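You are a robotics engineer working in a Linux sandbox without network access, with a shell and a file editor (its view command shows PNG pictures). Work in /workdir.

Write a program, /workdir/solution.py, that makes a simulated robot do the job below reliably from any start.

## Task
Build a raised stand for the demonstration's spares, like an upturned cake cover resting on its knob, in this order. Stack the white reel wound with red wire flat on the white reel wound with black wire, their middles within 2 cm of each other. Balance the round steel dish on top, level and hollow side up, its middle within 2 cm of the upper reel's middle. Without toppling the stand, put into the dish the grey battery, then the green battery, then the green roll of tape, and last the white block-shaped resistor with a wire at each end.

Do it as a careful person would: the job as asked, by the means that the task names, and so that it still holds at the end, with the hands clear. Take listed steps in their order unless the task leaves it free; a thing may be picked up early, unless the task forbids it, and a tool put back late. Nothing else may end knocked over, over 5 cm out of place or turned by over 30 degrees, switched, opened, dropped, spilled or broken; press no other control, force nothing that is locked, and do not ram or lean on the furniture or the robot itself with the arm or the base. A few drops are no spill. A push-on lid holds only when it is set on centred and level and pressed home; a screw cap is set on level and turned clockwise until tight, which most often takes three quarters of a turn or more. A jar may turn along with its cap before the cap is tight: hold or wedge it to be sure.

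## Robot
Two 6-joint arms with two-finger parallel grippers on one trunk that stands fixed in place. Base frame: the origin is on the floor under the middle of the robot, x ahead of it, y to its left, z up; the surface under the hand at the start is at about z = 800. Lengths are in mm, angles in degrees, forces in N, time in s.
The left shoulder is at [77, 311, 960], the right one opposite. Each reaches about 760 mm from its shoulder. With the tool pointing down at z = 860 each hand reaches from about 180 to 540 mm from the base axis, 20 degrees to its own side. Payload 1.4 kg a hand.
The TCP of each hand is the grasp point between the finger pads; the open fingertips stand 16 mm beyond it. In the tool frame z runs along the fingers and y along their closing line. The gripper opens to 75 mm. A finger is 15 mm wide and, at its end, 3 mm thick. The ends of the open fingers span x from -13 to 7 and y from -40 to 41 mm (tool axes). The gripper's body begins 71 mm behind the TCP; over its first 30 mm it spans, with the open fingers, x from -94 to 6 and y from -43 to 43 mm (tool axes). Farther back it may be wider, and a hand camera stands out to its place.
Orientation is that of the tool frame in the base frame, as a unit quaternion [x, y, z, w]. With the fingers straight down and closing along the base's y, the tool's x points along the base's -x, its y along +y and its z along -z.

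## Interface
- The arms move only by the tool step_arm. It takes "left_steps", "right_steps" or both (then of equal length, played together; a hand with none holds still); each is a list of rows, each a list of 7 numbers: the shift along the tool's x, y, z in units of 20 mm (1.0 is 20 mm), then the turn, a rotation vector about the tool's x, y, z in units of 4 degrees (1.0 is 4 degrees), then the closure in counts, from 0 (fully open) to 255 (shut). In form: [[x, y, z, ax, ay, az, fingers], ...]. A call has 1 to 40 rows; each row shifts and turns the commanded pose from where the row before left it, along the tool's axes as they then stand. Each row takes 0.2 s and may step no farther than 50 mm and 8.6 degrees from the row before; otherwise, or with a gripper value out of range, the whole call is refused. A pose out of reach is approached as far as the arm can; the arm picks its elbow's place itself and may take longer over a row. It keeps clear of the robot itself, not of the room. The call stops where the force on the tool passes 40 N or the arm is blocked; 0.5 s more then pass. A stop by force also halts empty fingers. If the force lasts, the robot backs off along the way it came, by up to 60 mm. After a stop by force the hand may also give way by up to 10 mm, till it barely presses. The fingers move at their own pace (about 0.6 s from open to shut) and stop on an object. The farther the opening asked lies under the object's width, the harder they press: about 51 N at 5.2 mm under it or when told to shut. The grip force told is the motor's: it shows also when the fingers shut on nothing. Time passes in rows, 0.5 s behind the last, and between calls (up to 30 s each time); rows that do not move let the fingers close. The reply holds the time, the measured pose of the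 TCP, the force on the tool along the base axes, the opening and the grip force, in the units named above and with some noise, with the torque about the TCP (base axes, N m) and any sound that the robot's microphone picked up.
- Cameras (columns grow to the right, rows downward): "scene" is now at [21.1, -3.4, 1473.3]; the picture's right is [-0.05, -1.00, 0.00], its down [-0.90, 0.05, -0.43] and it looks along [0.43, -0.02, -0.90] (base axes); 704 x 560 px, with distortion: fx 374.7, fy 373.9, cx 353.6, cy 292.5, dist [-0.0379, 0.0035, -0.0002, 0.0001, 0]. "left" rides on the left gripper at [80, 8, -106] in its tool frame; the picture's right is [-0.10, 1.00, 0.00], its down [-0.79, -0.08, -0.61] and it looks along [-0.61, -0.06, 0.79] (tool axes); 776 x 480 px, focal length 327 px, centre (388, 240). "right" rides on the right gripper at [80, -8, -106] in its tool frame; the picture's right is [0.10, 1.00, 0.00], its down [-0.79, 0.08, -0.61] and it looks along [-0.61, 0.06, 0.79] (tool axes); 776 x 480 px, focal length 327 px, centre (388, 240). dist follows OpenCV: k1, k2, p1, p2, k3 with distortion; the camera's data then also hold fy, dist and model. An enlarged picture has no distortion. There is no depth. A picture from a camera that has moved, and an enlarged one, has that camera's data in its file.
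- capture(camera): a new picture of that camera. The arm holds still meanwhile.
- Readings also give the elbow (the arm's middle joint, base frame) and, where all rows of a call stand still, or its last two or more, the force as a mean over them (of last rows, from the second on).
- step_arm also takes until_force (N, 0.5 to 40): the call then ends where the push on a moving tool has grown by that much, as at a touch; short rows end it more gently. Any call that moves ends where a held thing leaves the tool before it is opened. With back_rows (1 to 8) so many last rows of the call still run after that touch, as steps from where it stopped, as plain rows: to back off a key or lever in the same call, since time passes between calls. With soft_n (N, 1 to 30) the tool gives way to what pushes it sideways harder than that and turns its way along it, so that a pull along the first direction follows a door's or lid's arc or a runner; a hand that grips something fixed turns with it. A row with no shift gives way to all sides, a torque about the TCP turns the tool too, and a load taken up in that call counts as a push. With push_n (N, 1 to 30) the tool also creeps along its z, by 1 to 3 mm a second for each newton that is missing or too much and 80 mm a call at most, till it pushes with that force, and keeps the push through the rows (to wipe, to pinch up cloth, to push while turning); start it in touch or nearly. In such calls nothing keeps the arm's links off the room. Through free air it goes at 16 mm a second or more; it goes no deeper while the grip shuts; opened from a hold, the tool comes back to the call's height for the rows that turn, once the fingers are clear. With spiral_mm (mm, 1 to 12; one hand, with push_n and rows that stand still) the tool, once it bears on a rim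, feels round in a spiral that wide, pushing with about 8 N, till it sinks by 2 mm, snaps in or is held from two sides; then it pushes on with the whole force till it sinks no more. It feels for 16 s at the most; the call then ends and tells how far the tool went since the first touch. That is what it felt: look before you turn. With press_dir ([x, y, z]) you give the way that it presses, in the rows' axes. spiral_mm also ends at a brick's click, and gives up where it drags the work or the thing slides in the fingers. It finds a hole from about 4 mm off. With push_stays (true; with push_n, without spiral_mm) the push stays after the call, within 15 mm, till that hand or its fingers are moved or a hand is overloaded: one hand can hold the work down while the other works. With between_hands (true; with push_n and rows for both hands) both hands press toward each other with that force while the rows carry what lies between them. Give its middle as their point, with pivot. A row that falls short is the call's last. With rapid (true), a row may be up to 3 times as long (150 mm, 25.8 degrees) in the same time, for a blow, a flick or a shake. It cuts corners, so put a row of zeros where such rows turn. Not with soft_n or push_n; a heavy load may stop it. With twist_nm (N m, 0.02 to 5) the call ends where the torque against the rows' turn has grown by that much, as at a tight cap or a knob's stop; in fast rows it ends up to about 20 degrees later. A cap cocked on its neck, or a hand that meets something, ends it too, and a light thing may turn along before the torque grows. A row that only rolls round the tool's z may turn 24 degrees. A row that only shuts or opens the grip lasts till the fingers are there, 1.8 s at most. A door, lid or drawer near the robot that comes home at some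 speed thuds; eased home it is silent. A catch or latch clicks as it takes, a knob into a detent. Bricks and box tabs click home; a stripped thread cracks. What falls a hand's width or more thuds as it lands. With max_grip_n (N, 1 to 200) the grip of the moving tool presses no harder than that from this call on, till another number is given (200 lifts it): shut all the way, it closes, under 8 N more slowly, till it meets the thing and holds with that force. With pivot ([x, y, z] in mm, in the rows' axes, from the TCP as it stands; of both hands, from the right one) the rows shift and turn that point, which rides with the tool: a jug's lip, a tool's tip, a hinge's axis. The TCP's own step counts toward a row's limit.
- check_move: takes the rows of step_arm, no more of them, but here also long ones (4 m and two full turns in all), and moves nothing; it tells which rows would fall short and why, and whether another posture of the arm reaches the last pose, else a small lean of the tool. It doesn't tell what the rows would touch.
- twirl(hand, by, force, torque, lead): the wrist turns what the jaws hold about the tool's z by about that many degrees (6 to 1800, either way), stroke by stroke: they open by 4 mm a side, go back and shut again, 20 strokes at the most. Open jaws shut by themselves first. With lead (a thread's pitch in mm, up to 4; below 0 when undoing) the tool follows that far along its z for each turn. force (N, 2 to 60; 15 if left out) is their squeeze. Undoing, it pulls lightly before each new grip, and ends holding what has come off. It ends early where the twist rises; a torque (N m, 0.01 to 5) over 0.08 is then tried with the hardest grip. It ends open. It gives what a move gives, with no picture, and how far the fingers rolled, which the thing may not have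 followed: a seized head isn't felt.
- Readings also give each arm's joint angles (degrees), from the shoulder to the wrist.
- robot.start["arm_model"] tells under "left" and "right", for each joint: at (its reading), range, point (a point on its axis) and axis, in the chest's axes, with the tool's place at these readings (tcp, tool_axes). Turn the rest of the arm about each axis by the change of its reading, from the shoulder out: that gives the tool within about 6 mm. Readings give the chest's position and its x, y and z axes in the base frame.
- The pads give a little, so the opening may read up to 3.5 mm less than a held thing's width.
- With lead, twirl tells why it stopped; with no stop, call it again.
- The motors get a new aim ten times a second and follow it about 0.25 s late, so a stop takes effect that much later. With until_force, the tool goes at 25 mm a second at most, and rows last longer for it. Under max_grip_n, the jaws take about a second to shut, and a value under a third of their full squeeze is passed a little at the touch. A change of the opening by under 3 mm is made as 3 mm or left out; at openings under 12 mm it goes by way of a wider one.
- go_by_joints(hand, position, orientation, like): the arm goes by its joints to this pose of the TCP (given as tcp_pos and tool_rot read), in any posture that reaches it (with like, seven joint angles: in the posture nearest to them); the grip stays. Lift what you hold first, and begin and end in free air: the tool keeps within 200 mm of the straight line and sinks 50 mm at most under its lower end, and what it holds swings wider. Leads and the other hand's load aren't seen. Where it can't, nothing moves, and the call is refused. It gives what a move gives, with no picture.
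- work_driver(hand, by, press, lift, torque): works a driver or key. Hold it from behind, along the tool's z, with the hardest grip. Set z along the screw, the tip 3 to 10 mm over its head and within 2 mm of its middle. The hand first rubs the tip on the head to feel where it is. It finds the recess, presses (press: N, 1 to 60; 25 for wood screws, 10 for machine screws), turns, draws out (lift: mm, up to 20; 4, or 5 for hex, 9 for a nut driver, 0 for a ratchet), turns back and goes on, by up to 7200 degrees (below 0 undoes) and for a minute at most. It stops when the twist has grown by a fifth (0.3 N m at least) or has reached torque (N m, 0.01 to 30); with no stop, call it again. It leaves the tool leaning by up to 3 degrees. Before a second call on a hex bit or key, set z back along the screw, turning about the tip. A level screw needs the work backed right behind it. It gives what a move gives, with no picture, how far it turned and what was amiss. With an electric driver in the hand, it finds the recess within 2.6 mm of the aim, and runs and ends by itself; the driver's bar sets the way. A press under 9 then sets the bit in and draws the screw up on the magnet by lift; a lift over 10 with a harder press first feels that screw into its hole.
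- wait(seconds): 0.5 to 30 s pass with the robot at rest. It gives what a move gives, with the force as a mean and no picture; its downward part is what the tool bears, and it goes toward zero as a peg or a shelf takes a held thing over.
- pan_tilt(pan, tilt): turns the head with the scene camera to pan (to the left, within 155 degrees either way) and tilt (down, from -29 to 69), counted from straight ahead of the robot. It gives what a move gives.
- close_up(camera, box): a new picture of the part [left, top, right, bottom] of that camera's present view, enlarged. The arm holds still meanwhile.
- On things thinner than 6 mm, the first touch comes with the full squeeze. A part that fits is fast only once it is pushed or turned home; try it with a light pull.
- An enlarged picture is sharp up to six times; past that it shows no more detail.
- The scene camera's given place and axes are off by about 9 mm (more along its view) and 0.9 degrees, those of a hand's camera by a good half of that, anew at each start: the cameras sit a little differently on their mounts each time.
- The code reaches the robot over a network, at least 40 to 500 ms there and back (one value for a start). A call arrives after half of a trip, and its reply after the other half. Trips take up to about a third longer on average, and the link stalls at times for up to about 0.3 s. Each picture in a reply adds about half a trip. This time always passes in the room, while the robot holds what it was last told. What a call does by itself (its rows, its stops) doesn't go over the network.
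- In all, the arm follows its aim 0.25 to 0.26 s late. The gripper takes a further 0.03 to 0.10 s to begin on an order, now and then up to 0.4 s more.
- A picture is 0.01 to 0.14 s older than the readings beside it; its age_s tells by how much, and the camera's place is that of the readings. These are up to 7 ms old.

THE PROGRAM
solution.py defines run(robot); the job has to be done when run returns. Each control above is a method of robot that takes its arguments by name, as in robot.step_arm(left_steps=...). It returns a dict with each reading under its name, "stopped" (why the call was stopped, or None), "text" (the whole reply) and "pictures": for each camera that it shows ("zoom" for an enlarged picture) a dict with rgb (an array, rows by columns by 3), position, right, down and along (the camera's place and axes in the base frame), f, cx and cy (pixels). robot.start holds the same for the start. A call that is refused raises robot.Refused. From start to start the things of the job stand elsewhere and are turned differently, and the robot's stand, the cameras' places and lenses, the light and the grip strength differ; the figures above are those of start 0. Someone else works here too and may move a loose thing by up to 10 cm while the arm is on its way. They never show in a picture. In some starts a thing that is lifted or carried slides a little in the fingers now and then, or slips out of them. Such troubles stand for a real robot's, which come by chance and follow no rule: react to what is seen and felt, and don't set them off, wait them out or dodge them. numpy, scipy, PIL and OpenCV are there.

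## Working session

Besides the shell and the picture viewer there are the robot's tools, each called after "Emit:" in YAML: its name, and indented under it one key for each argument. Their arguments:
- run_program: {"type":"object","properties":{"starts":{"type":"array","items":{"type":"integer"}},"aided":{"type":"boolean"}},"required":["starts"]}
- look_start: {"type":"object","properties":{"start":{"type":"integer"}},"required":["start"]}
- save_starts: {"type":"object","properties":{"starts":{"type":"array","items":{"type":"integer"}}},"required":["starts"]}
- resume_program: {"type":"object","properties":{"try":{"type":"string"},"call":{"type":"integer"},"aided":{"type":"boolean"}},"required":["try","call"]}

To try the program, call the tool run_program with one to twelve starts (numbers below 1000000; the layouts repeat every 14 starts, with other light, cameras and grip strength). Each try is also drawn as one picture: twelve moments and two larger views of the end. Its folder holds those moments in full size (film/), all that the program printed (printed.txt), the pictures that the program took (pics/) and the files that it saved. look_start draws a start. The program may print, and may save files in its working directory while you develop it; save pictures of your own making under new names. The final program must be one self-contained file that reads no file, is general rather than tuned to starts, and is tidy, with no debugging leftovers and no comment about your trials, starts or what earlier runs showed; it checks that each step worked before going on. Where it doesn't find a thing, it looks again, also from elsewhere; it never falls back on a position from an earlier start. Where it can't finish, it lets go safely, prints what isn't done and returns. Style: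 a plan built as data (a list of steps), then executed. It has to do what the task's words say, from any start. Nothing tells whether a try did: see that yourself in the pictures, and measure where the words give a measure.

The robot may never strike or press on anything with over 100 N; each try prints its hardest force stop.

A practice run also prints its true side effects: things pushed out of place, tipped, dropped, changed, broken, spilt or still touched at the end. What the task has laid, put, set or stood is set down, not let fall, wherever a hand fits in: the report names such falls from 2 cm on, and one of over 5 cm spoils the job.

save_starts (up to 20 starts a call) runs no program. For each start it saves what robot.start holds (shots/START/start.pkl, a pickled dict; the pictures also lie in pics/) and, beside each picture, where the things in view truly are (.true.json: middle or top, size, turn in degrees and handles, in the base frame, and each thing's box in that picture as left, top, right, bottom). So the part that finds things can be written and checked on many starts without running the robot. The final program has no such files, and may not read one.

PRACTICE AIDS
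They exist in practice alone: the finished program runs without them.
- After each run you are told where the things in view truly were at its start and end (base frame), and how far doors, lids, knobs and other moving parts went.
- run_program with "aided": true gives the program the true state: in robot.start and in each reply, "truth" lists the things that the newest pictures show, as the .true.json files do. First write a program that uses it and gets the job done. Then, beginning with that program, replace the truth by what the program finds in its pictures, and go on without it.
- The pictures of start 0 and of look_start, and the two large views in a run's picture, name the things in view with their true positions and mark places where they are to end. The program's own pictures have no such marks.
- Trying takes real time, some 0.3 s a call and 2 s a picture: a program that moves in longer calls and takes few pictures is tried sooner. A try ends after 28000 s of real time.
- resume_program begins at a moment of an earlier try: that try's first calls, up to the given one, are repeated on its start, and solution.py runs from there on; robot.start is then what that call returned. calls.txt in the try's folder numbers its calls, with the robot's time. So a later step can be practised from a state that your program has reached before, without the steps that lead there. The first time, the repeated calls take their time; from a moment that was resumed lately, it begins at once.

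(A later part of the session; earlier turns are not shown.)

View /tmp/m1.png

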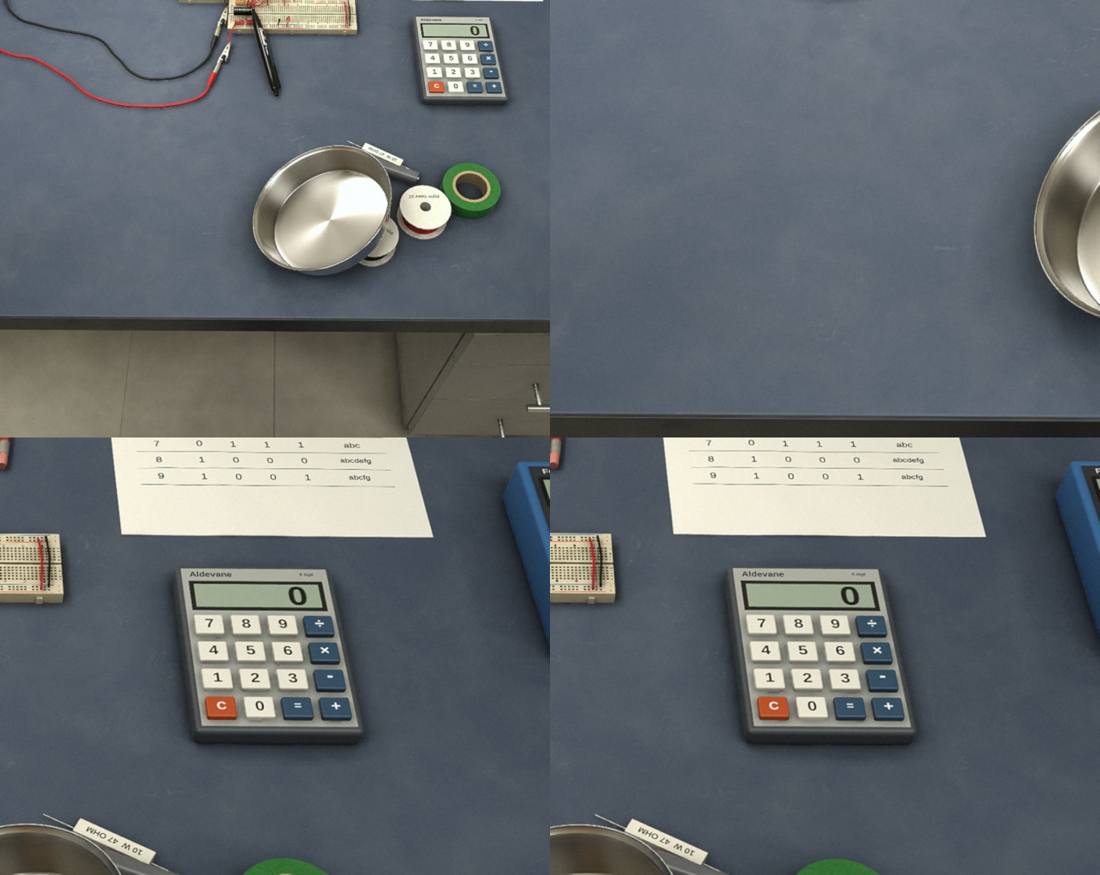

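```bash
cd /workdir && ls && wc -l src/*.py && cat build && cat src/a_head.py src/b_geom.py src/c_shapes.py
```

```text
__pycache__
build
dev
pics
py
runs
shots
solution.py
src
src_v1
src_v2
start0
   17 src/a_head.py
   82 src/b_geom.py
  140 src/c_shapes.py
  238 src/d_vision.py
  225 src/e_arm.py
  412 src/f_bench.py
  281 src/g_plan.py
  266 src/h_job.py
 1661 total
#!/bin/bash
cd /workdir; cat src/*.py > solution.py; [ "$1" = final ] || cat dev/hook.py >> solution.py; python3 -m py_compile solution.py && wc -l solution.py
"""Stack two reels, balance a dish on them and put four spares into the dish.

Lengths are in mm and angles in degrees. The head camera maps the bench. The arms'
readings are only roughly true, so each hand finds its own place in that map from
its camera before it takes or leaves anything.
"""
from dataclasses import dataclass, field, replace

import cv2
import numpy as np
from scipy import ndimage
from scipy.optimize import least_squares
from scipy.spatial import cKDTree
from scipy.spatial.transform import Rotation

TABLE = 800.0
UP = np.array([0.0, 0.0, 1.0])


# ---------------------------------------------------------------- geometry

def turn(vector):
    """Rotation matrix of a rotation vector."""
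    return Rotation.from_rotvec(np.radians(vector)).as_matrix()


def turn_of(matrix):
    """Rotation vector of a rotation matrix."""
    return np.degrees(Rotation.from_matrix(matrix).as_rotvec())


def length(vector):
    return float(np.linalg.norm(vector))


def heading(angle):
    return np.array([np.cos(np.radians(angle)), np.sin(np.radians(angle)), 0.0])


def bearing(vector):
    return float(np.degrees(np.arctan2(vector[1], vector[0])))


def wrapped(angle):
    return (angle + 180) % 360 - 180


def squared_up(matrix):
    """The rotation nearest to a matrix of rounded axes."""
    return Rotation.from_matrix(matrix).as_matrix()


class Pose:
    """A rigid frame: place p and axes R (as columns)."""

    def __init__(self, p=(0, 0, 0), R=None):
        self.p = np.array(p, float)
        self.R = np.eye(3) if R is None else np.array(R, float)

    def __matmul__(self, other):
        return Pose(self.p + self.R @ other.p, self.R @ other.R)

    def __call__(self, points):
        return np.asarray(points, float) @ self.R.T + self.p

    def inverse(self):
        return Pose(-self.R.T @ self.p, self.R.T)

    def moved(self, shift, by=(0, 0, 0)):
        return Pose(self.p + shift, turn(by) @ self.R)

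    def minus(self, other):
        """The shift and the turn that lead from the other pose to this one."""
        return np.r_[self.p - other.p, turn_of(self.R @ other.R.T)]

    def steps_to(self, other, count):
        step = other.minus(self) / count
        return [self.moved(step[:3] * k, step[3:] * k) for k in range(1, count + 1)]

    @property
    def yaw(self):
        return bearing(self.R[:, 0])

    @property
    def tilt(self):
        return float(np.degrees(np.arccos(np.clip(self.R[2, 2], -1, 1))))


def ring(radius, z, count=48):
    angles = np.linspace(0, 2 * np.pi, count, endpoint=False)
    return np.c_[radius * np.cos(angles), radius * np.sin(angles), np.full(count, float(z))]


def block(xs, ys, zs):
    return np.array([[x, y, z] for x in xs for y in ys for z in zs], float)


def lying_cylinder(radius, half):
    return np.vstack([ring(radius, x, 24)[:, [2, 0, 1]] for x in (-half, half)]) + radius * UP


# ---------------------------------------------------------------- the things

@dataclass
class Outline:
    """The convex outline of some points: `channel` is higher inside it (sign 1) or lower (-1).

    The channel "any" takes every change of colour for an edge. The `fine` channel serves for the last pixels.
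    What lies `behind` the convex hull of some other points is left out.
    """
    points: np.ndarray
    channel: str
    sign: int = 1
    fine: str = None
    behind: np.ndarray = None


@dataclass
class Shape:
    """A kind of thing. Its origin is the middle of its foot; a long thing lies along its x."""
    half: tuple
    height: float
    colour: str
    outlines: list
    round: bool = False
    wires: float = 0.0
    hole: float = 0.0

    @property
    def reach(self):
        return self.half[0] + self.wires

    @property
    def hull(self):
        if self.round:
            return np.vstack([ring(self.half[0], z, 24) for z in (0, self.height)])
        x, y = self.reach, self.half[1]
        return block((-x, x), (-y, y), (0, self.height))

    @property
    def skin(self):
        """Points spread over the thing's sides, for keeping it clear of others."""
        if self.round:
            return np.vstack([self.hull, ring(self.half[0] / 2, 0, 8)])
        x, y = self.half
        wires = block(np.linspace(-self.reach, self.reach, 15), (0,), (self.height / 2,))
        return np.vstack([block(np.linspace(-x, x, 7), (-y, y), (0, self.height)), wires])


REEL = Shape((27, 27), 24, "white", round=True, outlines=[
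    Outline(ring(27, 24), "bright"), Outline(ring(5.85, 24), "bright", -1)])
BOTTOM_REEL = replace(REEL, outlines=[
    *REEL.outlines, Outline(ring(27, 0.5), "bright", behind=np.vstack([ring(29, 24), ring(24, 6)]))])
DISH = Shape((75, 75), 42, "other", round=True, outlines=[
    Outline(np.vstack([ring(74.7, z, 96) for z in (40.4, 41.6)]), "tint", fine="any")])
TAPE = Shape((31, 31), 19, "green", round=True, hole=20, outlines=[
    Outline(np.vstack([ring(31, 0), ring(31, 19)]), "green"), Outline(ring(20.25, 19), "green", -1)])
GREY_CELL = Shape((25, 7), 14, "grey", [Outline(lying_cylinder(7.2, 24.3), "tint")])
GREEN_CELL = Shape((25, 7), 14, "green", [Outline(lying_cylinder(7.2, 24.3), "tint")])
RESISTOR = Shape((24, 5), 9, "white", [Outline(block((-24, 24), (-5, 5), (0, 9)), "tint", fine="any")], wires=21)

SHAPES = {"dish": DISH, "red reel": REEL, "black reel": BOTTOM_REEL, "tape": TAPE,
          "green battery": GREEN_CELL, "resistor": RESISTOR, "grey battery": GREY_CELL}
SPARES = ("grey battery", "green battery", "tape", "resistor")

# The dish stands on a narrow foot. Its floor's height and radius, and the slope of its wall:
DISH_FOOT, DISH_FLOOR, DISH_INNER, DISH_SLOPE = 45.0, 14.0, 63.5, 18.0
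DISH_PROFILE = [(0, 1), (DISH_FOOT, 1), (DISH_FOOT, 10), (0, 10), (DISH_INNER, 10), (71, 39), (74, 41)]


@dataclass
class Body:
    """Something whose pose is fitted; `slack` is how far it may be from `prior` (3 shifts, 3 turns)."""
    pose: Pose
    slack: tuple = (0, 0, 0, 0, 0, 0)
    outlines: list = field(default_factory=list)
    prior: Pose = None
    match: float = 0.0
    seen: float = 0.0

    def __post_init__(self):
        self.prior = self.prior or self.pose


# ---------------------------------------------------------------- a hand, in its tool frame

FULL_OPENING = 75.0
TIP = np.array([-0.5, 0.0, 16.0])
FINGER_SLANT = 21.0
# Cuts through a finger: z, far x, near x, thickness.
FINGER_CUTS = [(16, -6, 5, 3), (10, -11, 5, 4), (4, -17, 6, 5), (-2, -22, 6, 6), (-8, -28, 6, 7),
               (-14, -35, 7, 9.5), (-20, -42, 7, 12), (-26, -49, 7, 14.5), (-32, -57, 8, 17),
               (-38, -68, 8, 19.5), (-44, -92, 8, 22), (-54, -92, 8, 22)]
FINGER_END = np.array([[5, 0, 16], [5, 2.8, 16.2], [-5.9, 0, 16], [5.5, 6.1, -4], [7, 0, -4],
                       [-18, 0, 2.4], [-24.6, 0, -8]])
PALM = block(np.linspace(-94, 8, 6), np.linspace(-45, 45, 5), (-56, -80))
WRIST = np.vstack([ring(36, z, 12) for z in (-90, -130, -170, -210)]) + [-44, 0, 0]
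CAMERA = np.vstack([block((62, 80, 100), (-26, 0, 26), (-90, -108, -126)), block((20, 40), (-8, 8), (-112,))])


def both_fingers(points, opening):
    finger = points + [0, opening / 2, 0]
    return [finger, finger * [1, -1, 1]]


def finger_points(cuts):
    return np.vstack([block(np.linspace(far, near, 4), (0, thick), (z,)) for z, far, near, thick in cuts])


FINGER = finger_points(FINGER_CUTS)


def hand_parts(opening):
    """Nearly convex pieces that make up a hand; the last two are out of its camera's sight."""
    pieces = [finger_points(FINGER_CUTS[:5]), finger_points(FINGER_CUTS[4:10]), finger_points(FINGER_CUTS[9:])]
    return [part for piece in pieces for part in both_fingers(piece, opening)] + [PALM, WRIST, CAMERA]


def hand_points(opening):
    return np.vstack([*both_fingers(FINGER, opening), PALM, WRIST, CAMERA])


DOWN = np.diag([-1.0, 1.0, -1.0])


def tool_axes(yaw, lean=0.0, side=0.0):
    """Fingers down and the camera behind; `lean` swings the tips ahead and `side` to the left."""
    return turn(UP * yaw) @ turn((0, -lean, 0)) @ turn((side, 0, 0)) @ DOWN


def tool_yaw(axes):
    return bearing(axes[:, 1]) - 90


def lifted(tool, height):
    """The tool drawn up by that much, in the plane of its pads."""
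    across = tool.R[:, 1]
    way = UP - across * across[2]
    return tool.moved(way / way[2] * height)
```

```bash
cd /workdir && cat src/d_vision.py
```

```text
# ---------------------------------------------------------------- pictures

def ramp(value, low, high):
    return np.clip((value - low) / (high - low), 0, 1).astype(np.float32)


def camera_pose(picture):
    axes = np.column_stack([picture[axis] for axis in ("right", "down", "along")])
    return Pose(picture["position"], squared_up(axes))


class View:
    """An undistorted picture, its colours measured against those of the bench top."""

    def __init__(self, picture, camera):
        self.camera = camera
        self.f = picture["f"]
        self.centre = np.array([picture["cx"], picture["cy"]]) - 0.5
        self.rgb = picture["rgb"].astype(np.float32)
        self.size = np.array(self.rgb.shape[1::-1])
        self.clear = np.ones(self.rgb.shape[:2], np.uint8)
        smooth = cv2.GaussianBlur(self.rgb, (0, 0), 0.7)
        r, g, b = cv2.split(smooth / self.bench_colour())
        self.bright = (r + g + b) / 3
        self.warm, self.green, red = (excess / (self.bright + 0.1) for excess in (r - b, g - (r + b) / 2, r - g))
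        # Whatever isn't the bench is warmer, greener or, where the picture burns out, much brighter.
        tint = np.max([self.warm, self.green, (self.bright - 1.3) / 3], 0)
        self.channels = {"bright": self.bright / 4, "green": g - (r + b) / 2, "tint": np.minimum(tint, 0.25) * 2,
                         "any": np.log(cv2.merge([r, g, b]) + 0.25) / 2}
        green, red = ramp(self.green, 0.15, 0.3), ramp(red, 0.35, 0.6)
        plain = ramp(tint, 0.05, 0.11) * (1 - green) * (1 - red)
        self.colours = {"other": ramp(np.maximum(tint, -self.warm - 0.1), 0.06, 0.13), "green": green, "red": red,
                        "white": plain * np.maximum(ramp(self.bright, 1.45, 1.8), ramp(smooth.min(2), 210, 240)),
                        "grey": plain * (1 - ramp(self.bright, 1.7, 2.1)) * ramp(self.bright, 0.45, 0.65)}

    def against_steel(self, region):
        """Measure the colours against the steel in a region instead: the spares are less warm, or brighter."""
        steel = region & (self.green < 0.08)
        cool = np.percentile(self.warm[steel], 75) - self.warm
        light = self.bright - max(1.5, np.percentile(self.bright[steel], 70))
        white = ramp(light, 0.1, 0.4) * region
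        grey = ramp(cool, 0.07, 0.18) * (1 - ramp(self.green, 0.03, 0.08)) * (1 - white) * region
        self.colours = {"white": white, "grey": grey, "green": ramp(self.green, 0.25, 0.4) * ramp(cool, 0.1, 0.16)}
        self.channels.update(green=cool.astype(np.float32), tint=np.maximum(cool * 2, light / 2).astype(np.float32))

    def bench_colour(self):
        """The bench top is the bluest of the large areas."""
        pixels = cv2.blur(self.rgb, (5, 5))[::4, ::4].reshape(-1, 3) + 1
        r, g, b = np.log(pixels).T
        usable = (pixels.min(1) > 25) & (pixels.max(1) < 240) & (abs(g - (r + b) / 2) < 0.12)
        usable &= b - r < 0.45
        if usable.sum() < 100:
            return np.median(pixels, 0)
        blue = (b - r)[usable]
        return np.median(pixels[usable][abs(blue - np.percentile(blue, 85) + 0.02) < 0.05], 0)

    def project(self, points):
        local = self.camera.pose.inverse()(points)
        return self.centre + self.f * local[..., :2] / np.maximum(local[..., 2:], 1.0)

    def shows(self, point, margin=0):
        pixel = self.project(point)
        return bool((pixel > -margin).all() and (pixel < self.size + margin).all())

    def on_level(self, pixel, level):
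        """Where a pixel's ray meets a level plane."""
        eye = self.camera.pose
        ray = eye.R @ np.r_[(pixel - self.centre) / self.f, 1]
        return eye.p + ray * (level - eye.p[2]) / ray[2]

    def sample(self, image, pixels):
        pixels = np.clip(pixels, -10, 5000).astype(np.float32)
        return cv2.remap(image, pixels[..., 0], pixels[..., 1], cv2.INTER_LINEAR)

    def region(self, points, grow=0):
        """Mask of what the convex hull of the points covers."""
        mask = np.zeros_like(self.clear)
        hull = cv2.convexHull(np.clip(self.project(points), -9000, 9000).astype(np.int32))
        cv2.fillConvexPoly(mask, hull, 1)
        if grow:
            cv2.polylines(mask, [hull], True, int(grow > 0), 2 * abs(grow))
        return mask > 0

    def hide(self, points, grow=5):
        self.clear[self.region(points, grow)] = 0

    def trace(self, outline, pose):
        """Points along the outline as seen from here, with their pixels and outward normals."""
        points = pose(outline.points)
        pixels = self.project(points)
        order = cv2.convexHull(pixels.astype(np.float32), returnPoints=False)[:, 0]
        order = np.r_[order, order[0]]
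        points, pixels = points[order], pixels[order]
        sides = np.diff(pixels, axis=0)
        run = np.r_[0, np.cumsum(np.linalg.norm(sides, axis=1) + 1e-6)]
        count = int(np.clip(run[-1] / 4, 8, 120))
        at = (np.arange(count) + 0.5) * run[-1] / count
        side = np.searchsorted(run, at) - 1
        share = ((at - run[side]) / np.diff(run)[side])[:, None]
        points = points[side] * (1 - share) + points[side + 1] * share
        normals = sides[side][:, ::-1] * [1, -1] / np.diff(run)[side, None]
        pixels, shown = self.project(points), np.ones(count, bool)
        if outline.behind is not None:
            cover = cv2.convexHull(self.project(pose(outline.behind)).astype(np.float32))
            gaps = np.array([-cv2.pointPolygonTest(cover, tuple(pixel), True) for pixel in pixels])
            shown = gaps >= min(0, gaps.max())
        return points[shown], pixels[shown], normals[shown]

    def contrast(self, pixels, normals, step):
        """How plainly the colour changes across these pixels, from 0 to 1."""
        outside, inside = (self.sample(self.channels["any"], pixels + k * normals) for k in (step, -step))
        return np.tanh(np.linalg.norm(outside - inside, axis=2) / 0.07)

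    def edges(self, outline, pose, reach):
        """For each point of the outline: how far out the picture's edge is, if it is found at all."""
        points, pixels, normals = self.trace(outline, pose)
        steps = np.arange(-reach - 2, reach + 2.1, 0.5)
        lines = pixels[:, None] + steps[:, None] * normals[:, None]
        along = normals[:, None, ::-1] * [-1, 1]
        channel = outline.fine if outline.fine and reach <= 3 else outline.channel
        profile = sum(self.sample(self.channels[channel], lines + k * along) for k in (-1.5, 0, 1.5))
        rise = ndimage.gaussian_filter1d(profile / 3, 1.6, axis=1, order=1)[:, 3:-3] * 2
        fall = np.linalg.norm(rise, axis=2) if channel == "any" else -outline.sign * rise
        steps = steps[3:-3]
        peak = (fall[:, 1:-1] >= fall[:, :-2]) & (fall[:, 1:-1] > fall[:, 2:]) & (fall[:, 1:-1] > 0.018)
        merit = peak * fall[:, 1:-1] / (1 + (steps[1:-1] / reach) ** 2)
        best, rows = merit.argmax(1) + 1, np.arange(len(points))
        before, top, after = (fall[rows, best + k] for k in (-1, 0, 1))
        offset = steps[best] + 0.25 * (before - after) / np.minimum(before - 2 * top + after, -1e-9)
        visible = self.sample(self.clear, lines).min(1) > 0
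        return points, pixels + np.clip(offset, -99, 99)[:, None] * normals, normals, visible, merit.max(1) > 0


def fit(sightings, reaches=(8, 5, 3, 2, 2)):
    """Move cameras and bodies until the outlines lie on the edges; a sighting is (view, body)."""
    bodies = list({id(b): b for view, body in sightings for b in (view.camera, body)}.values())
    column = {id(body): 6 * k for k, body in enumerate(bodies)}
    traces = [(view, body, outline) for view, body in sightings for outline in body.outlines]
    slack = np.r_[np.concatenate([body.slack for body in bodies]), np.full(len(traces), 0.4)]
    free = slack > 0
    swell = np.zeros(len(traces))
    for reach in reaches:
        found = []
        for view, body, outline in traces:
            points, *rest = view.edges(outline, body.pose, reach)
            found.append((body.pose.inverse()(points), *rest))
        for _ in range(3):
            off = np.r_[np.concatenate([body.pose.minus(body.prior) for body in bodies]), swell]
            stiffness = np.where(free, 1 / np.maximum(slack, 1e-6) ** 2, 0)
            normal, pull = np.diag(stiffness), -stiffness * off
            tally = {id(body): np.zeros(3) for body in bodies}
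            for k, ((view, body, _), (local, edge, normals, visible, hit)) in enumerate(zip(traces, found)):
                points, camera = body.pose(local), view.camera.pose
                miss = ((edge - view.project(points)) * normals).sum(1) - swell[k]
                x = camera.inverse()(points)
                slope = np.c_[normals, -(normals * x[:, :2]).sum(1) / x[:, 2]] * view.f / x[:, 2:]
                slope = slope @ camera.R.T
                rows = np.zeros((len(points), len(slack)))
                for who, sign in ((body, 1), (view.camera, -1)):
                    lever = np.radians(np.cross(points - who.pose.p, slope))
                    rows[:, column[id(who)]:column[id(who)] + 6] = sign * np.c_[slope, lever]
                rows[:, 6 * len(bodies) + k] = 1
                weight = visible * hit / (1 + (miss / (0.3 * reach)) ** 2) ** 2
                normal += rows.T @ (rows * weight[:, None])
                pull += rows.T @ (weight * miss)
                tally[id(body)] += (visible & hit & (abs(miss) < 1.3)).sum(), visible.sum(), len(visible)
            step = np.zeros(len(slack))
            step[free] = np.linalg.solve(normal[np.ix_(free, free)], pull[free])
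            for k, body in enumerate(bodies):
                body.pose = body.pose.moved(step[6 * k:6 * k + 3], step[6 * k + 3:6 * k + 6])
            swell += step[6 * len(bodies):]
    for body in bodies:
        good, visible, total = tally[id(body)]
        body.match, body.seen = good / max(visible, 1), visible / max(total, 1)


def search(view, shape, centre, half, foot=TABLE, count=3):
    """The likeliest poses of a shape that rests at height `foot`, within `half` (x, y) of `centre`."""
    cell = 3.0 if shape is DISH else 1.5
    margin = shape.half[0] + 18
    xs, ys = (np.arange(c - h - margin, c + h + margin, cell) for c, h in zip(centre, half))
    level = foot + shape.height * (1.0 if shape.round else 0.6)
    pixels = view.project(np.stack(np.broadcast_arrays(xs[:, None], ys, level), -1))
    known = view.sample(view.clear, pixels).astype(np.float32)
    own = view.sample(view.colours[shape.colour], pixels) * known
    alone = not shape.round and shape.colour != "green" and "other" in view.colours
    alien = view.sample(view.colours["other"], pixels) * known if alone else own
    span = np.arange(-int(margin / cell), int(margin / cell) + 1) * cell
    dx, dy = np.meshgrid(span, span, indexing="ij")

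    def mean(image, kernel):
        kernel = kernel.astype(np.float32) / kernel.sum()
        cover = cv2.filter2D(known, -1, kernel, borderType=cv2.BORDER_CONSTANT)
        return cv2.filter2D(image, -1, kernel, borderType=cv2.BORDER_CONSTANT) / (cover + 1e-3), cover

    yaws = [0] if shape.round else list(range(0, 180, 10))
    scores = []
    for yaw in yaws:
        c, s, _ = heading(yaw)
        if shape.round:
            out = np.hypot(dx, dy) - shape.half[0]
        else:
            out = np.maximum(abs(c * dx + s * dy) - shape.half[0], abs(c * dy - s * dx) - shape.half[1])
        hollow = (out < -10) & (shape is TAPE)
        inside, cover = mean(own, (out < -1) & ~hollow)
        around, _ = mean(alien, (out > 5) & (out < 12) | hollow & (out < -15))
        scores.append((inside - around) * ramp(cover, 0.3, 0.7))
    scores = np.array(scores)
    score, poses = scores.max(0), []
    while len(poses) < count and score.max() > 0.3:
        i, j = np.unravel_index(score.argmax(), score.shape)
        poses.append((float(score[i, j]), Pose((xs[i], ys[j], foot), turn(UP * yaws[scores[:, i, j].argmax()]))))
        score = np.where(np.hypot(xs[:, None] - xs[i], ys - ys[j]) < 1.3 * shape.half[0], 0, score)
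    return poses


def search_near(view, shape, pose, window, least=0.4):
    """The shape's likeliest pose within a window round this one; None if nothing like it is there."""
    guesses = [guess for score, guess in search(view, shape, pose.p[:2], (window, window), pose.p[2]) if score > least]
    return next((guess for guess in guesses if length(guess.p - pose.p) < 1.5 * window), None)


def fit_mount(picture, nominal, opening):
    """Where a hand's camera really sits on the tool, from the fingertips in its picture; or None."""
    camera = Body(nominal, (6, 6, 6, 0.4, 0.4, 0.4))
    view = View(picture, camera)
    fingers = Body(Pose(), outlines=[Outline(end, "bright", -1) for end in both_fingers(FINGER_END, opening)])
    traces = [view.trace(outline, fingers.pose) for outline in fingers.outlines]
    points, normals = (np.vstack([trace[k] for trace in traces]) for k in (0, 2))
    shifts = block(*[np.arange(-15, 15.1, 1.25)] * 3)
    pixels = view.project(points - shifts[:, None])
    light = np.log(view.channels["bright"] + 0.03)
    contrast = view.sample(light, pixels + 2.5 * normals) - view.sample(light, pixels - 2.5 * normals)
    camera.pose = nominal.moved(shifts[np.clip(contrast, -0.3, 0.3).sum(1).argmax()])
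    fit([(view, fingers)], (4, 3, 2, 2))
    return camera.pose if fingers.match > 0.45 else None
```

```bash
cd /workdir && cat src/e_arm.py; cat src/h_job.py
```

```text
# ---------------------------------------------------------------- the arms

# Near a straight elbow the tool strays from its readings, unless the elbow bends only a little in each row.
ELBOW_EASY, ELBOW_LEAST, ELBOW_STEP = 62.0, 38.0, 1.2


class Trouble(Exception):
    """A step went wrong in a way that another try may mend."""


class Chain:
    """An arm's joints, from the robot's own model of it."""
    WEIGHTS = np.array([1, 1, 1, 3, 3, 3.0])

    def __init__(self, model, chest):
        self.used = [k for k, axis in enumerate(model["axis"]) if length(axis) > 0.5]
        self.at, axes, points, limits = (np.array(model[key])[self.used] for key in ("at", "axis", "point", "range"))
        self.axes = axes @ chest.R.T / np.linalg.norm(axes, axis=1)[:, None]
        self.points = chest(points)
        self.low, self.high = limits.T
        self.tool = chest @ Pose(model["tcp"], squared_up(np.transpose(model["tool_axes"])))
        self.base = self.points[0]

    def forward(self, joints):
        """The tool's pose, and how it changes with each joint."""
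        frame, axes, points = Pose(), [], []
        for R, axis, point in zip(turn(self.axes * (joints - self.at)[:, None]), self.axes, self.points):
            axes.append(frame.R @ axis)
            points.append(frame(point))
            frame = frame @ Pose(point - R @ point, R)
        tool = frame @ self.tool
        return tool, np.c_[np.radians(np.cross(axes, tool.p - np.array(points))), axes].T

    def solve(self, target):
        """Joint angles for a pose, whatever the joints' limits; None if the arm is too short."""
        swing = wrapped(bearing(target.p - self.base) - bearing(self.tool.p - self.base))
        joints = self.at.copy()
        joints[0] += swing * np.sign(self.axes[0, 2])
        joints[-1] += wrapped(tool_yaw(target.R) - tool_yaw(self.tool.R) - swing) * np.sign(self.axes[-1, 2])
        joints[-1] = wrapped(joints[-1])
        for _ in range(14):
            tool, slope = self.forward(joints)
            miss, slope = target.minus(tool) * self.WEIGHTS, slope * self.WEIGHTS[:, None]
            if length(miss) < 0.05:
                return joints
            step = np.linalg.solve(slope.T @ slope + 0.01 * np.eye(6), slope.T @ miss)
            joints = joints + step * min(1, 25 / abs(step).max())
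        return None


def between(start, end, share, base):
    """A pose on the way from one to the other; the tool turns the way that the wrist allows."""
    yaws, tilts = [], []
    for pose in (start, end):
        outward = bearing(pose.p - base)
        yaws.append(outward + wrapped(tool_yaw(pose.R) - outward))
        tilts.append(turn_of(turn(-UP * yaws[-1]) @ pose.R @ DOWN))
    yaw, tilt, place = (a + (b - a) * share for a, b in (yaws, tilts, (start.p, end.p)))
    return Pose(place, turn(UP * yaw) @ turn(tilt) @ DOWN)


@dataclass
class Load:
    """A held thing: its pose in the tool's frame, the grip on it and the pose it was taken from."""
    name: str
    in_hand: Pose
    grip: "Grip"
    home: Pose

    def __post_init__(self):
        self.as_taken = self.in_hand

    @property
    def shape(self):
        return SHAPES[self.name]


class Arm:
    """One arm. `pose` is the tool's true pose: the reading, put right by the joints' known errors."""

    def __init__(self, robot, side):
        start = robot.start
        self.robot, self.side = robot, side
        chest = Pose(start["chest position"], squared_up(np.transpose(start["chest axes"])))
        self.chain = Chain(start["arm_model"][side], chest)
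        self.errors = np.zeros(6)
        self.read(start)
        self.command, self.adrift = self.reading, False
        self.mount = self.reading.inverse() @ camera_pose(start["pictures"][side])
        self.mount_known = False
        self.sighted = None
        self.aperture = FULL_OPENING
        self.load = None

    def read(self, reply):
        side = self.side
        self.reading = Pose(reply[f"{side}_tcp_pos"], Rotation.from_quat(reply[f"{side}_tool_rot"]).as_matrix())
        self.joints = np.array(reply[f"{side}_joint angles"])[self.chain.used]
        self.opening = reply[f"{side}_gripper_width"]

    @property
    def pose(self):
        true, told = (self.chain.forward(q)[0] for q in (self.joints + self.errors, self.joints))
        return true @ told.inverse() @ self.reading

    @property
    def holding(self):
        return self.load is not None and self.opening > 0.8

    def learn(self, seen):
        """Adopt the joint errors that put the tool where it was seen to be."""
        weights = np.array([3, 3, 3, 10, 10, 10.0])
        for _ in range(4):
            slope = self.chain.forward(self.joints + self.errors)[1] * weights[:, None]
            miss = seen.minus(self.pose) * weights
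            self.errors += np.linalg.solve(slope.T @ slope + 0.5 * np.eye(6), slope.T @ miss)
        self.sighted = seen

    def strain(self, target):
        """How awkward a pose is for this arm; infinite if it is out of reach."""
        joints = self.chain.solve(target)
        if joints is None:
            return np.inf
        joints = joints - self.errors
        spare = np.minimum(joints - self.chain.low, self.chain.high - joints)
        if spare.min() < 3 or joints[2] < ELBOW_LEAST:
            return np.inf
        return (np.maximum(0, 15 - spare) / 8).sum() + max(0, ELBOW_EASY + 4 - joints[2]) / 9 + (joints[-1] / 70) ** 2

    def within_reach(self, target):
        """The pose, with the fingers tipped outward as far as it takes to reach it."""
        hinge = np.cross(heading(bearing(target.p - self.chain.base)), UP)
        for extra in range(0, 40, 3):
            tipped = target.moved(np.zeros(3), hinge * extra)
            if self.strain(tipped) < np.inf:
                return tipped
        return target

    def as_told(self, target):
        """What the readings say when the tool truly is at this pose."""
        joints = self.chain.solve(target)
        if joints is None:
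            joints = self.joints + self.errors
        return self.chain.forward(joints - self.errors)[0] @ self.chain.forward(joints)[0].inverse() @ target

    def paced(self, poses):
        """The commands, with more put between them where the elbow is nearly straight."""
        poses = [self.command, *poses]
        elbows = [0 if joints is None else joints[2] for joints in map(self.chain.solve, poses)]
        changes = abs(np.diff(np.clip(elbows, ELBOW_LEAST - 10, ELBOW_EASY)))
        return [pose for start, end, change in zip(poses, poses[1:], changes)
                for pose in start.steps_to(end, int(change / ELBOW_STEP) + 1)]

    def play(self, poses, rest=1, **options):
        """Command these poses, one a row, then stand still."""
        closure = int(round(255 * (1 - np.clip(self.aperture / FULL_OPENING, 0, 1))))
        rows = []
        for pose in self.paced(poses) + [None] * rest:
            step = Pose() if pose is None else self.command.inverse() @ pose
            rows.append([*map(float, np.r_[step.p / 20, turn_of(step.R) / 4]), closure])
            self.command = pose or self.command
        for first in range(0, len(rows), 40):
            reply = self.robot.step_arm(**{f"{self.side}_steps": rows[first:first + 40]}, **options)
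            self.read(reply)
            if reply["stopped"]:
                self.command, self.adrift = self.reading, True
                raise Trouble(f"the {self.side} arm stopped: {reply['stopped']}")

    def go(self, *targets, speed=130.0):
        """Move through true poses in straight lines, easing in and out of each."""
        poses, start = [], self.command
        for end in map(self.as_told, targets):
            middle = between(start, end, 0.5, self.chain.base)
            far = max(length(end.p - start.p) / speed, 2 * length(middle.minus(start)[3:]) / 26)
            count = int(np.ceil(far / 0.2)) + 1
            pace = np.minimum(1.0, np.minimum(np.arange(count), np.arange(count)[::-1]) + 0.5)
            poses += [between(start, end, share, self.chain.base) for share in np.cumsum(pace) / pace.sum()]
            start = end
        self.play(poses)

    def settle(self, target, within=1.0):
        """Work the command against the joints' friction until the tool is at the pose.

        Returns True if it came down on something first; it then presses no more than it did at that touch.
        """
        aim = self.as_told(target)
        moving = self.command, self.reading
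        for _ in range(6):
            miss = aim.minus(self.reading)
            if length(miss[:3]) < within and length(miss[3:]) < 0.8 * within:
                break
            lead = self.command.moved(0.88 * miss[:3], 0.7 * miss[3:]).minus(aim)
            self.glide(aim.moved(np.clip(lead[:3], -16, (16, 16, 28)), np.clip(lead[3:], -4, 4)))
            if abs(self.reading.p[2] - moving[1].p[2]) > 0.7:
                moving = self.command, self.reading
            elif self.command.p[2] < moving[0].p[2] - 5 and self.command.p[2] < self.reading.p[2] - 9:
                self.glide(moving[0])
                return True
        return False

    def glide(self, command):
        """Shift the command slowly by a short way."""
        step = command.minus(self.command)
        self.play(self.command.steps_to(command, int(max(length(step[:3]) / 8, length(step[3:]) / 3)) + 1))

    def grip(self, aperture, force=200):
        self.aperture = aperture
        self.play([], rest=3, max_grip_n=force)

    def park(self):
        """Stand aside, high above the bench and out of the head camera's way."""
        outward = np.sign(self.chain.base[1])
        target = Pose(np.r_[self.chain.base[:2] + (160, 250 * outward), TABLE + 200], tool_axes(50 * outward, 10))
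        if length(target.p - self.pose.p) > 40:
            above = self.within_reach(self.pose.moved(UP * max(0, TABLE + 160 - self.pose.p[2])))
            self.go(above)
            self.aperture = FULL_OPENING
            self.go(target, speed=200)
        if self.adrift:
            self.command, self.adrift = self.as_told(target), False
            orientation = Rotation.from_matrix(self.command.R).as_quat()
            self.read(self.robot.go_by_joints(hand=self.side, position=self.command.p.tolist(),
                                              orientation=orientation.tolist()))


# ---------------------------------------------------------------- the job

@dataclass(frozen=True)
class Step:
    """Bring a thing to its support: onto a reel, into the dish or, with none, out of the stand's way."""
    thing: str
    support: str = None

    def __str__(self):
        if self.support is None:
            return f"move the {self.thing} clear of the stand"
        return f"put the {self.thing} {'into' if self.support == 'dish' else 'on'} the {self.support}"


def make_plan():
    return [Step("dish"),
            Step("red reel", "black reel"),
            *[Step(spare) for spare in SPARES],
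            Step("dish", "red reel"),
            *[Step(spare, "dish") for spare in SPARES]]


TRIES = 8
CENTRED = 13.0


class Job:
    """The moves that the plan's steps are made of, and the checks on them."""

    def __init__(self, robot):
        self.robot = robot
        self.arms = [Arm(robot, side) for side in ("left", "right")]
        self.clear_hands()
        self.bench = Bench(robot, self.arms)
        self.eyes = Eyes(robot, self.bench)
        self.planner = Planner(self.bench)
        self.bench.survey()

    def is_done(self, step):
        bench = self.bench
        if step.support == "dish":
            return bench.in_dish(step.thing)
        if step.support:
            return bench.rests_on(step.thing, step.support, CENTRED)
        return bench.rests_on("dish", "red reel", 30) or not self.in_the_way(step.thing)

    def in_the_way(self, name):
        """Whether the dish leaves no room for the upper reel, or the raised dish too little to take a spare."""
        things = self.bench.things
        if name == "dish":
            if not {name, "black reel"} <= things.keys() or self.bench.rests_on("red reel", "black reel", CENTRED):
                return False
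            return length(things[name].p - things["black reel"].p) < DISH.reach + REEL.reach + 6
        if not {name, "red reel"} <= things.keys() or self.bench.in_dish(name):
            return False
        raised = Pose(things["red reel"].p + REEL.height * UP)
        if length((things[name].p - raised.p)[:2]) > 220:
            return False
        self.bench.things = {**things, "dish": raised}
        cost = min(self.planner.take_at(arm, name, grip)[0] for arm in self.arms for grip in grips(SHAPES[name]))
        self.bench.things = things
        return cost > 4

    def carry_out(self, step):
        for name in filter(None, (step.thing, step.support)):
            if name not in self.bench.things:
                self.look_around(name)
        # A part that sits badly on the stand is set down first, so that what bears it can be seen again.
        support = step.support if self.bench.things[step.thing].p[2] < TABLE + 12 else None
        for support in dict.fromkeys((support, None)):
            if choice := self.planner.choose(step.thing, support):
                arm, grip, frame, spot = choice
                self.take(arm, step.thing, grip, frame)
                self.leave(arm, spot, support)
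                if support != step.support:
                    self.planner.relayed.add(step.thing)
                return
        if step.thing not in SPARES or not (choice := self.planner.choose_push(step.thing)):
            raise Trouble(f"no hand can get at the {step.thing}")
        arm, grip, frame, shift = choice
        self.push(arm, step.thing, grip, frame, shift)

    def clear_hands(self):
        """Put back whatever a hand still holds, and park both."""
        for arm in self.arms:
            for _ in range(3):
                if self.attempt(f"clear the {arm.side} hand", self.clear_hand, arm):
                    break

    def clear_hand(self, arm):
        if arm.holding:
            arm.go(arm.within_reach(lifted(arm.pose, 20)), speed=60)
            self.leave(arm, arm.load.home, None)
        elif arm.load:
            self.bench.things[arm.load.name] = arm.load.home
            arm.load = None
        arm.park()

    def attempt(self, aim, action, *arguments):
        """Returns whether the action went through."""
        try:
            action(*arguments)
        except (Trouble, self.robot.Refused) as trouble:
            print(f"Trying to {aim}: {trouble}")
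            return False
        return True

    def look_around(self, name):
        """Search for a thing with the hands' cameras, from several places."""
        for arm in sorted(self.arms, key=lambda arm: arm.side != ("right" if name in SPARES else "left")):
            self.get_bearings(arm)
            inward = -np.sign(arm.chain.base[1])
            for swing, yaw in ((40, 40), (20, 70), (0, 0), (-30, -30)):
                place = arm.chain.base * (1, 1, 0) + 380 * heading(inward * swing) + (TABLE + 130) * UP
                self.travel(arm, Pose(place, tool_axes(inward * yaw, 5)))
                if self.eyes.look_for(arm, name):
                    arm.park()
                    return
            arm.park()
        raise Trouble(f"the {name} is nowhere to be seen")

    def travel(self, arm, goal):
        """Go to a pose over the things in between, no higher than it takes to clear them."""
        start, goal = arm.pose, arm.within_reach(goal)
        shape = hand_points(arm.aperture if arm.aperture else arm.opening)
        if arm.load:
            shape = np.vstack([shape, arm.load.in_hand(arm.load.shape.skin)])
        margin = 43 if arm.load else 35
        for level in np.arange(min(start.p[2], goal.p[2]), TABLE + 220, 10):
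            ends = [arm.within_reach(pose.moved(UP * max(0, level - pose.p[2]))) for pose in (start, goal)]
            points = np.vstack([between(*ends, share, arm.chain.base)(shape) for share in np.linspace(0, 1, 25)])
            if min(self.bench.room(points), self.bench.room_over_clutter(points, 45)) > margin:
                break
        way = [pose for pose, end in zip(ends, (start, goal)) if pose.p[2] > end.p[2] + 1]
        arm.go(*way, goal, speed=100 if arm.load else 160)

    def get_bearings(self, arm):
        """A first look from high up, at several things at once."""
        if arm.sighted and arm.mount_known:
            return
        base = arm.chain.base
        near = sorted((pose.p for pose in self.bench.things.values()), key=lambda p: length((p - base)[:2]))[:3]
        way = (np.mean(near, 0) - base) * (1, 1, 0) if near else 400 * heading(0)
        for turned in (0, 15, -15):
            place = np.r_[(base + way * min(1 - 40 / length(way), 400 / length(way)))[:2], TABLE + 160]
            self.travel(arm, Pose(place, tool_axes(bearing(way) + turned, 10)))
            if len(self.eyes.sight(arm)) > (1 if turned == 0 else 0) and arm.mount_known:
                return
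        raise Trouble(f"the {arm.side} hand can't make out where it is")

    def check_hold(self, arm):
        if not arm.holding:
            raise Trouble(f"the {arm.load.name} isn't in the hand")

    def approach(self, arm, name, grip, frame):
        """Bring the hand down to a thing, looking again on the way; returns the thing's frame as last seen."""
        bench = self.bench
        self.planner.tried.append((arm.side, frame @ grip.tool))
        self.get_bearings(arm)
        planned = bench.things[name]

        def thing():
            change = bench.things[name].minus(planned)
            return frame.moved(change[:3], UP * change[5])

        arm.aperture = grip.wide
        self.travel(arm, lifted(frame @ grip.tool, 65))
        for rise in (SHAPES[name].height / 2 + 18, 5, 0):
            if name not in self.eyes.sight(arm, name) and rise:
                arm.go(arm.within_reach(lifted(thing() @ grip.tool, 65)))
                if name in SPARES:
                    del bench.things[name]
                raise Trouble(f"the {name} isn't where it was")
            touched = arm.settle(arm.within_reach(lifted(thing() @ grip.tool, rise)), 2.0 if rise > 5 else 1.2)
            if touched:
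                break
        above = lowest_tip(arm.pose, arm.opening) - TABLE
        if touched and above < 8:
            arm.learn(arm.pose.moved(-above * UP))
        elif touched:
            arm.go(arm.within_reach(lifted(thing() @ grip.tool, 65)))
            raise Trouble(f"a finger met something at the {name}")
        return thing()

    def push(self, arm, name, grip, frame, shift):
        """Slide a thing along the bench with the shut fingers."""
        tool = self.approach(arm, name, grip, frame) @ grip.tool
        del self.bench.things[name]
        for pose in tool.steps_to(tool.moved(shift), int(length(shift) / 12) + 1):
            arm.settle(arm.within_reach(pose), 2.5)
        self.withdraw(arm)

    def take(self, arm, name, grip, frame):
        """Shut the fingers on a thing and lift it."""
        bench, shape = self.bench, SHAPES[name]
        home = self.approach(arm, name, grip, frame)
        in_hand = arm.pose.inverse() @ home
        if shape is not DISH:
            middle = grip.tool.inverse()(shape.height / 2 * UP)
            in_hand = grip.tool.inverse().moved((in_hand(shape.height / 2 * UP) - middle) * (1, 0, 1))
        arm.load = Load(name, in_hand, grip, home)
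        del bench.things[name]
        bench.carried.add(name)
        arm.grip(0, force=200 if shape is DISH else 40)
        if not grip.width - 4.5 < arm.opening < grip.width + 4 or not arm.holding:
            self.let_go(arm, arm.load.home)
            raise Trouble(f"the fingers didn't close well on the {name}")
        arm.go(arm.within_reach(arm.pose.moved((40 if shape is DISH else 30) * UP)), speed=50)
        self.check_hold(arm)
        self.eyes.sight(arm)

    def leave(self, arm, spot, support):
        """Carry the held thing to a spot, lower it there under the camera's eye, and let go."""
        bench, load = self.bench, arm.load
        anchor = bench.things.get(support)
        gap = 4.0 if support == "dish" else -1.5 if load.shape is REEL else 0.5

        def place():
            return spot.moved(bench.things[support].p - anchor.p) if support else spot

        def target(rise):
            tool = rest_on(place(), load.name, load.in_hand, load.grip.loose).moved(gap * UP)
            return arm.within_reach(tool.moved(rise * UP) if load.shape is DISH else lifted(tool, rise))

        heights = (60, 35, 15, 5, 0) if support == "dish" else (45, 22, 8, 0)
        self.travel(arm, target(heights[0]))
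        for rise in heights[1:]:
            self.check_hold(arm)
            seen = self.eyes.sight(arm, support if load.shape is not DISH else None)
            if load.shape is DISH:
                self.eyes.watch_dish(arm)
            elif support and support not in seen and (rise == heights[1] or support == "dish" and rise > 8):
                raise Trouble(f"the {support} isn't where it was")
            if arm.settle(target(rise), 2.0 if rise > 8 else 1.5):
                break
        self.check_hold(arm)
        if support and arm.pose.p[2] > target(8).p[2]:
            raise Trouble(f"the {load.name} met something before it was down")
        self.let_go(arm, place())

    def let_go(self, arm, pose):
        """Open the fingers round a thing that rests in this pose, and draw them up."""
        self.bench.things[arm.load.name] = pose
        arm.grip(arm.load.grip.loose)
        arm.load = None
        self.withdraw(arm)

    def withdraw(self, arm):
        arm.glide(arm.command.moved(lifted(arm.pose, 30).p - arm.pose.p))
        arm.go(arm.within_reach(lifted(arm.pose, 45)), speed=80)


def run(robot):
    plan, job = make_plan(), Job(robot)
    tries = dict.fromkeys(plan, 0)
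    while step := next((step for step in plan if not job.is_done(step)), None):
        if tries[step] == TRIES:
            break
        tries[step] += 1
        job.attempt(step, job.carry_out, step)
        job.clear_hands()
        job.bench.survey()
    left = [step for step in plan if step.support and not job.is_done(step)]
    print("Not done: " + "; ".join(map(str, left)) if left else "The stand is built and the spares are in the dish.")
```

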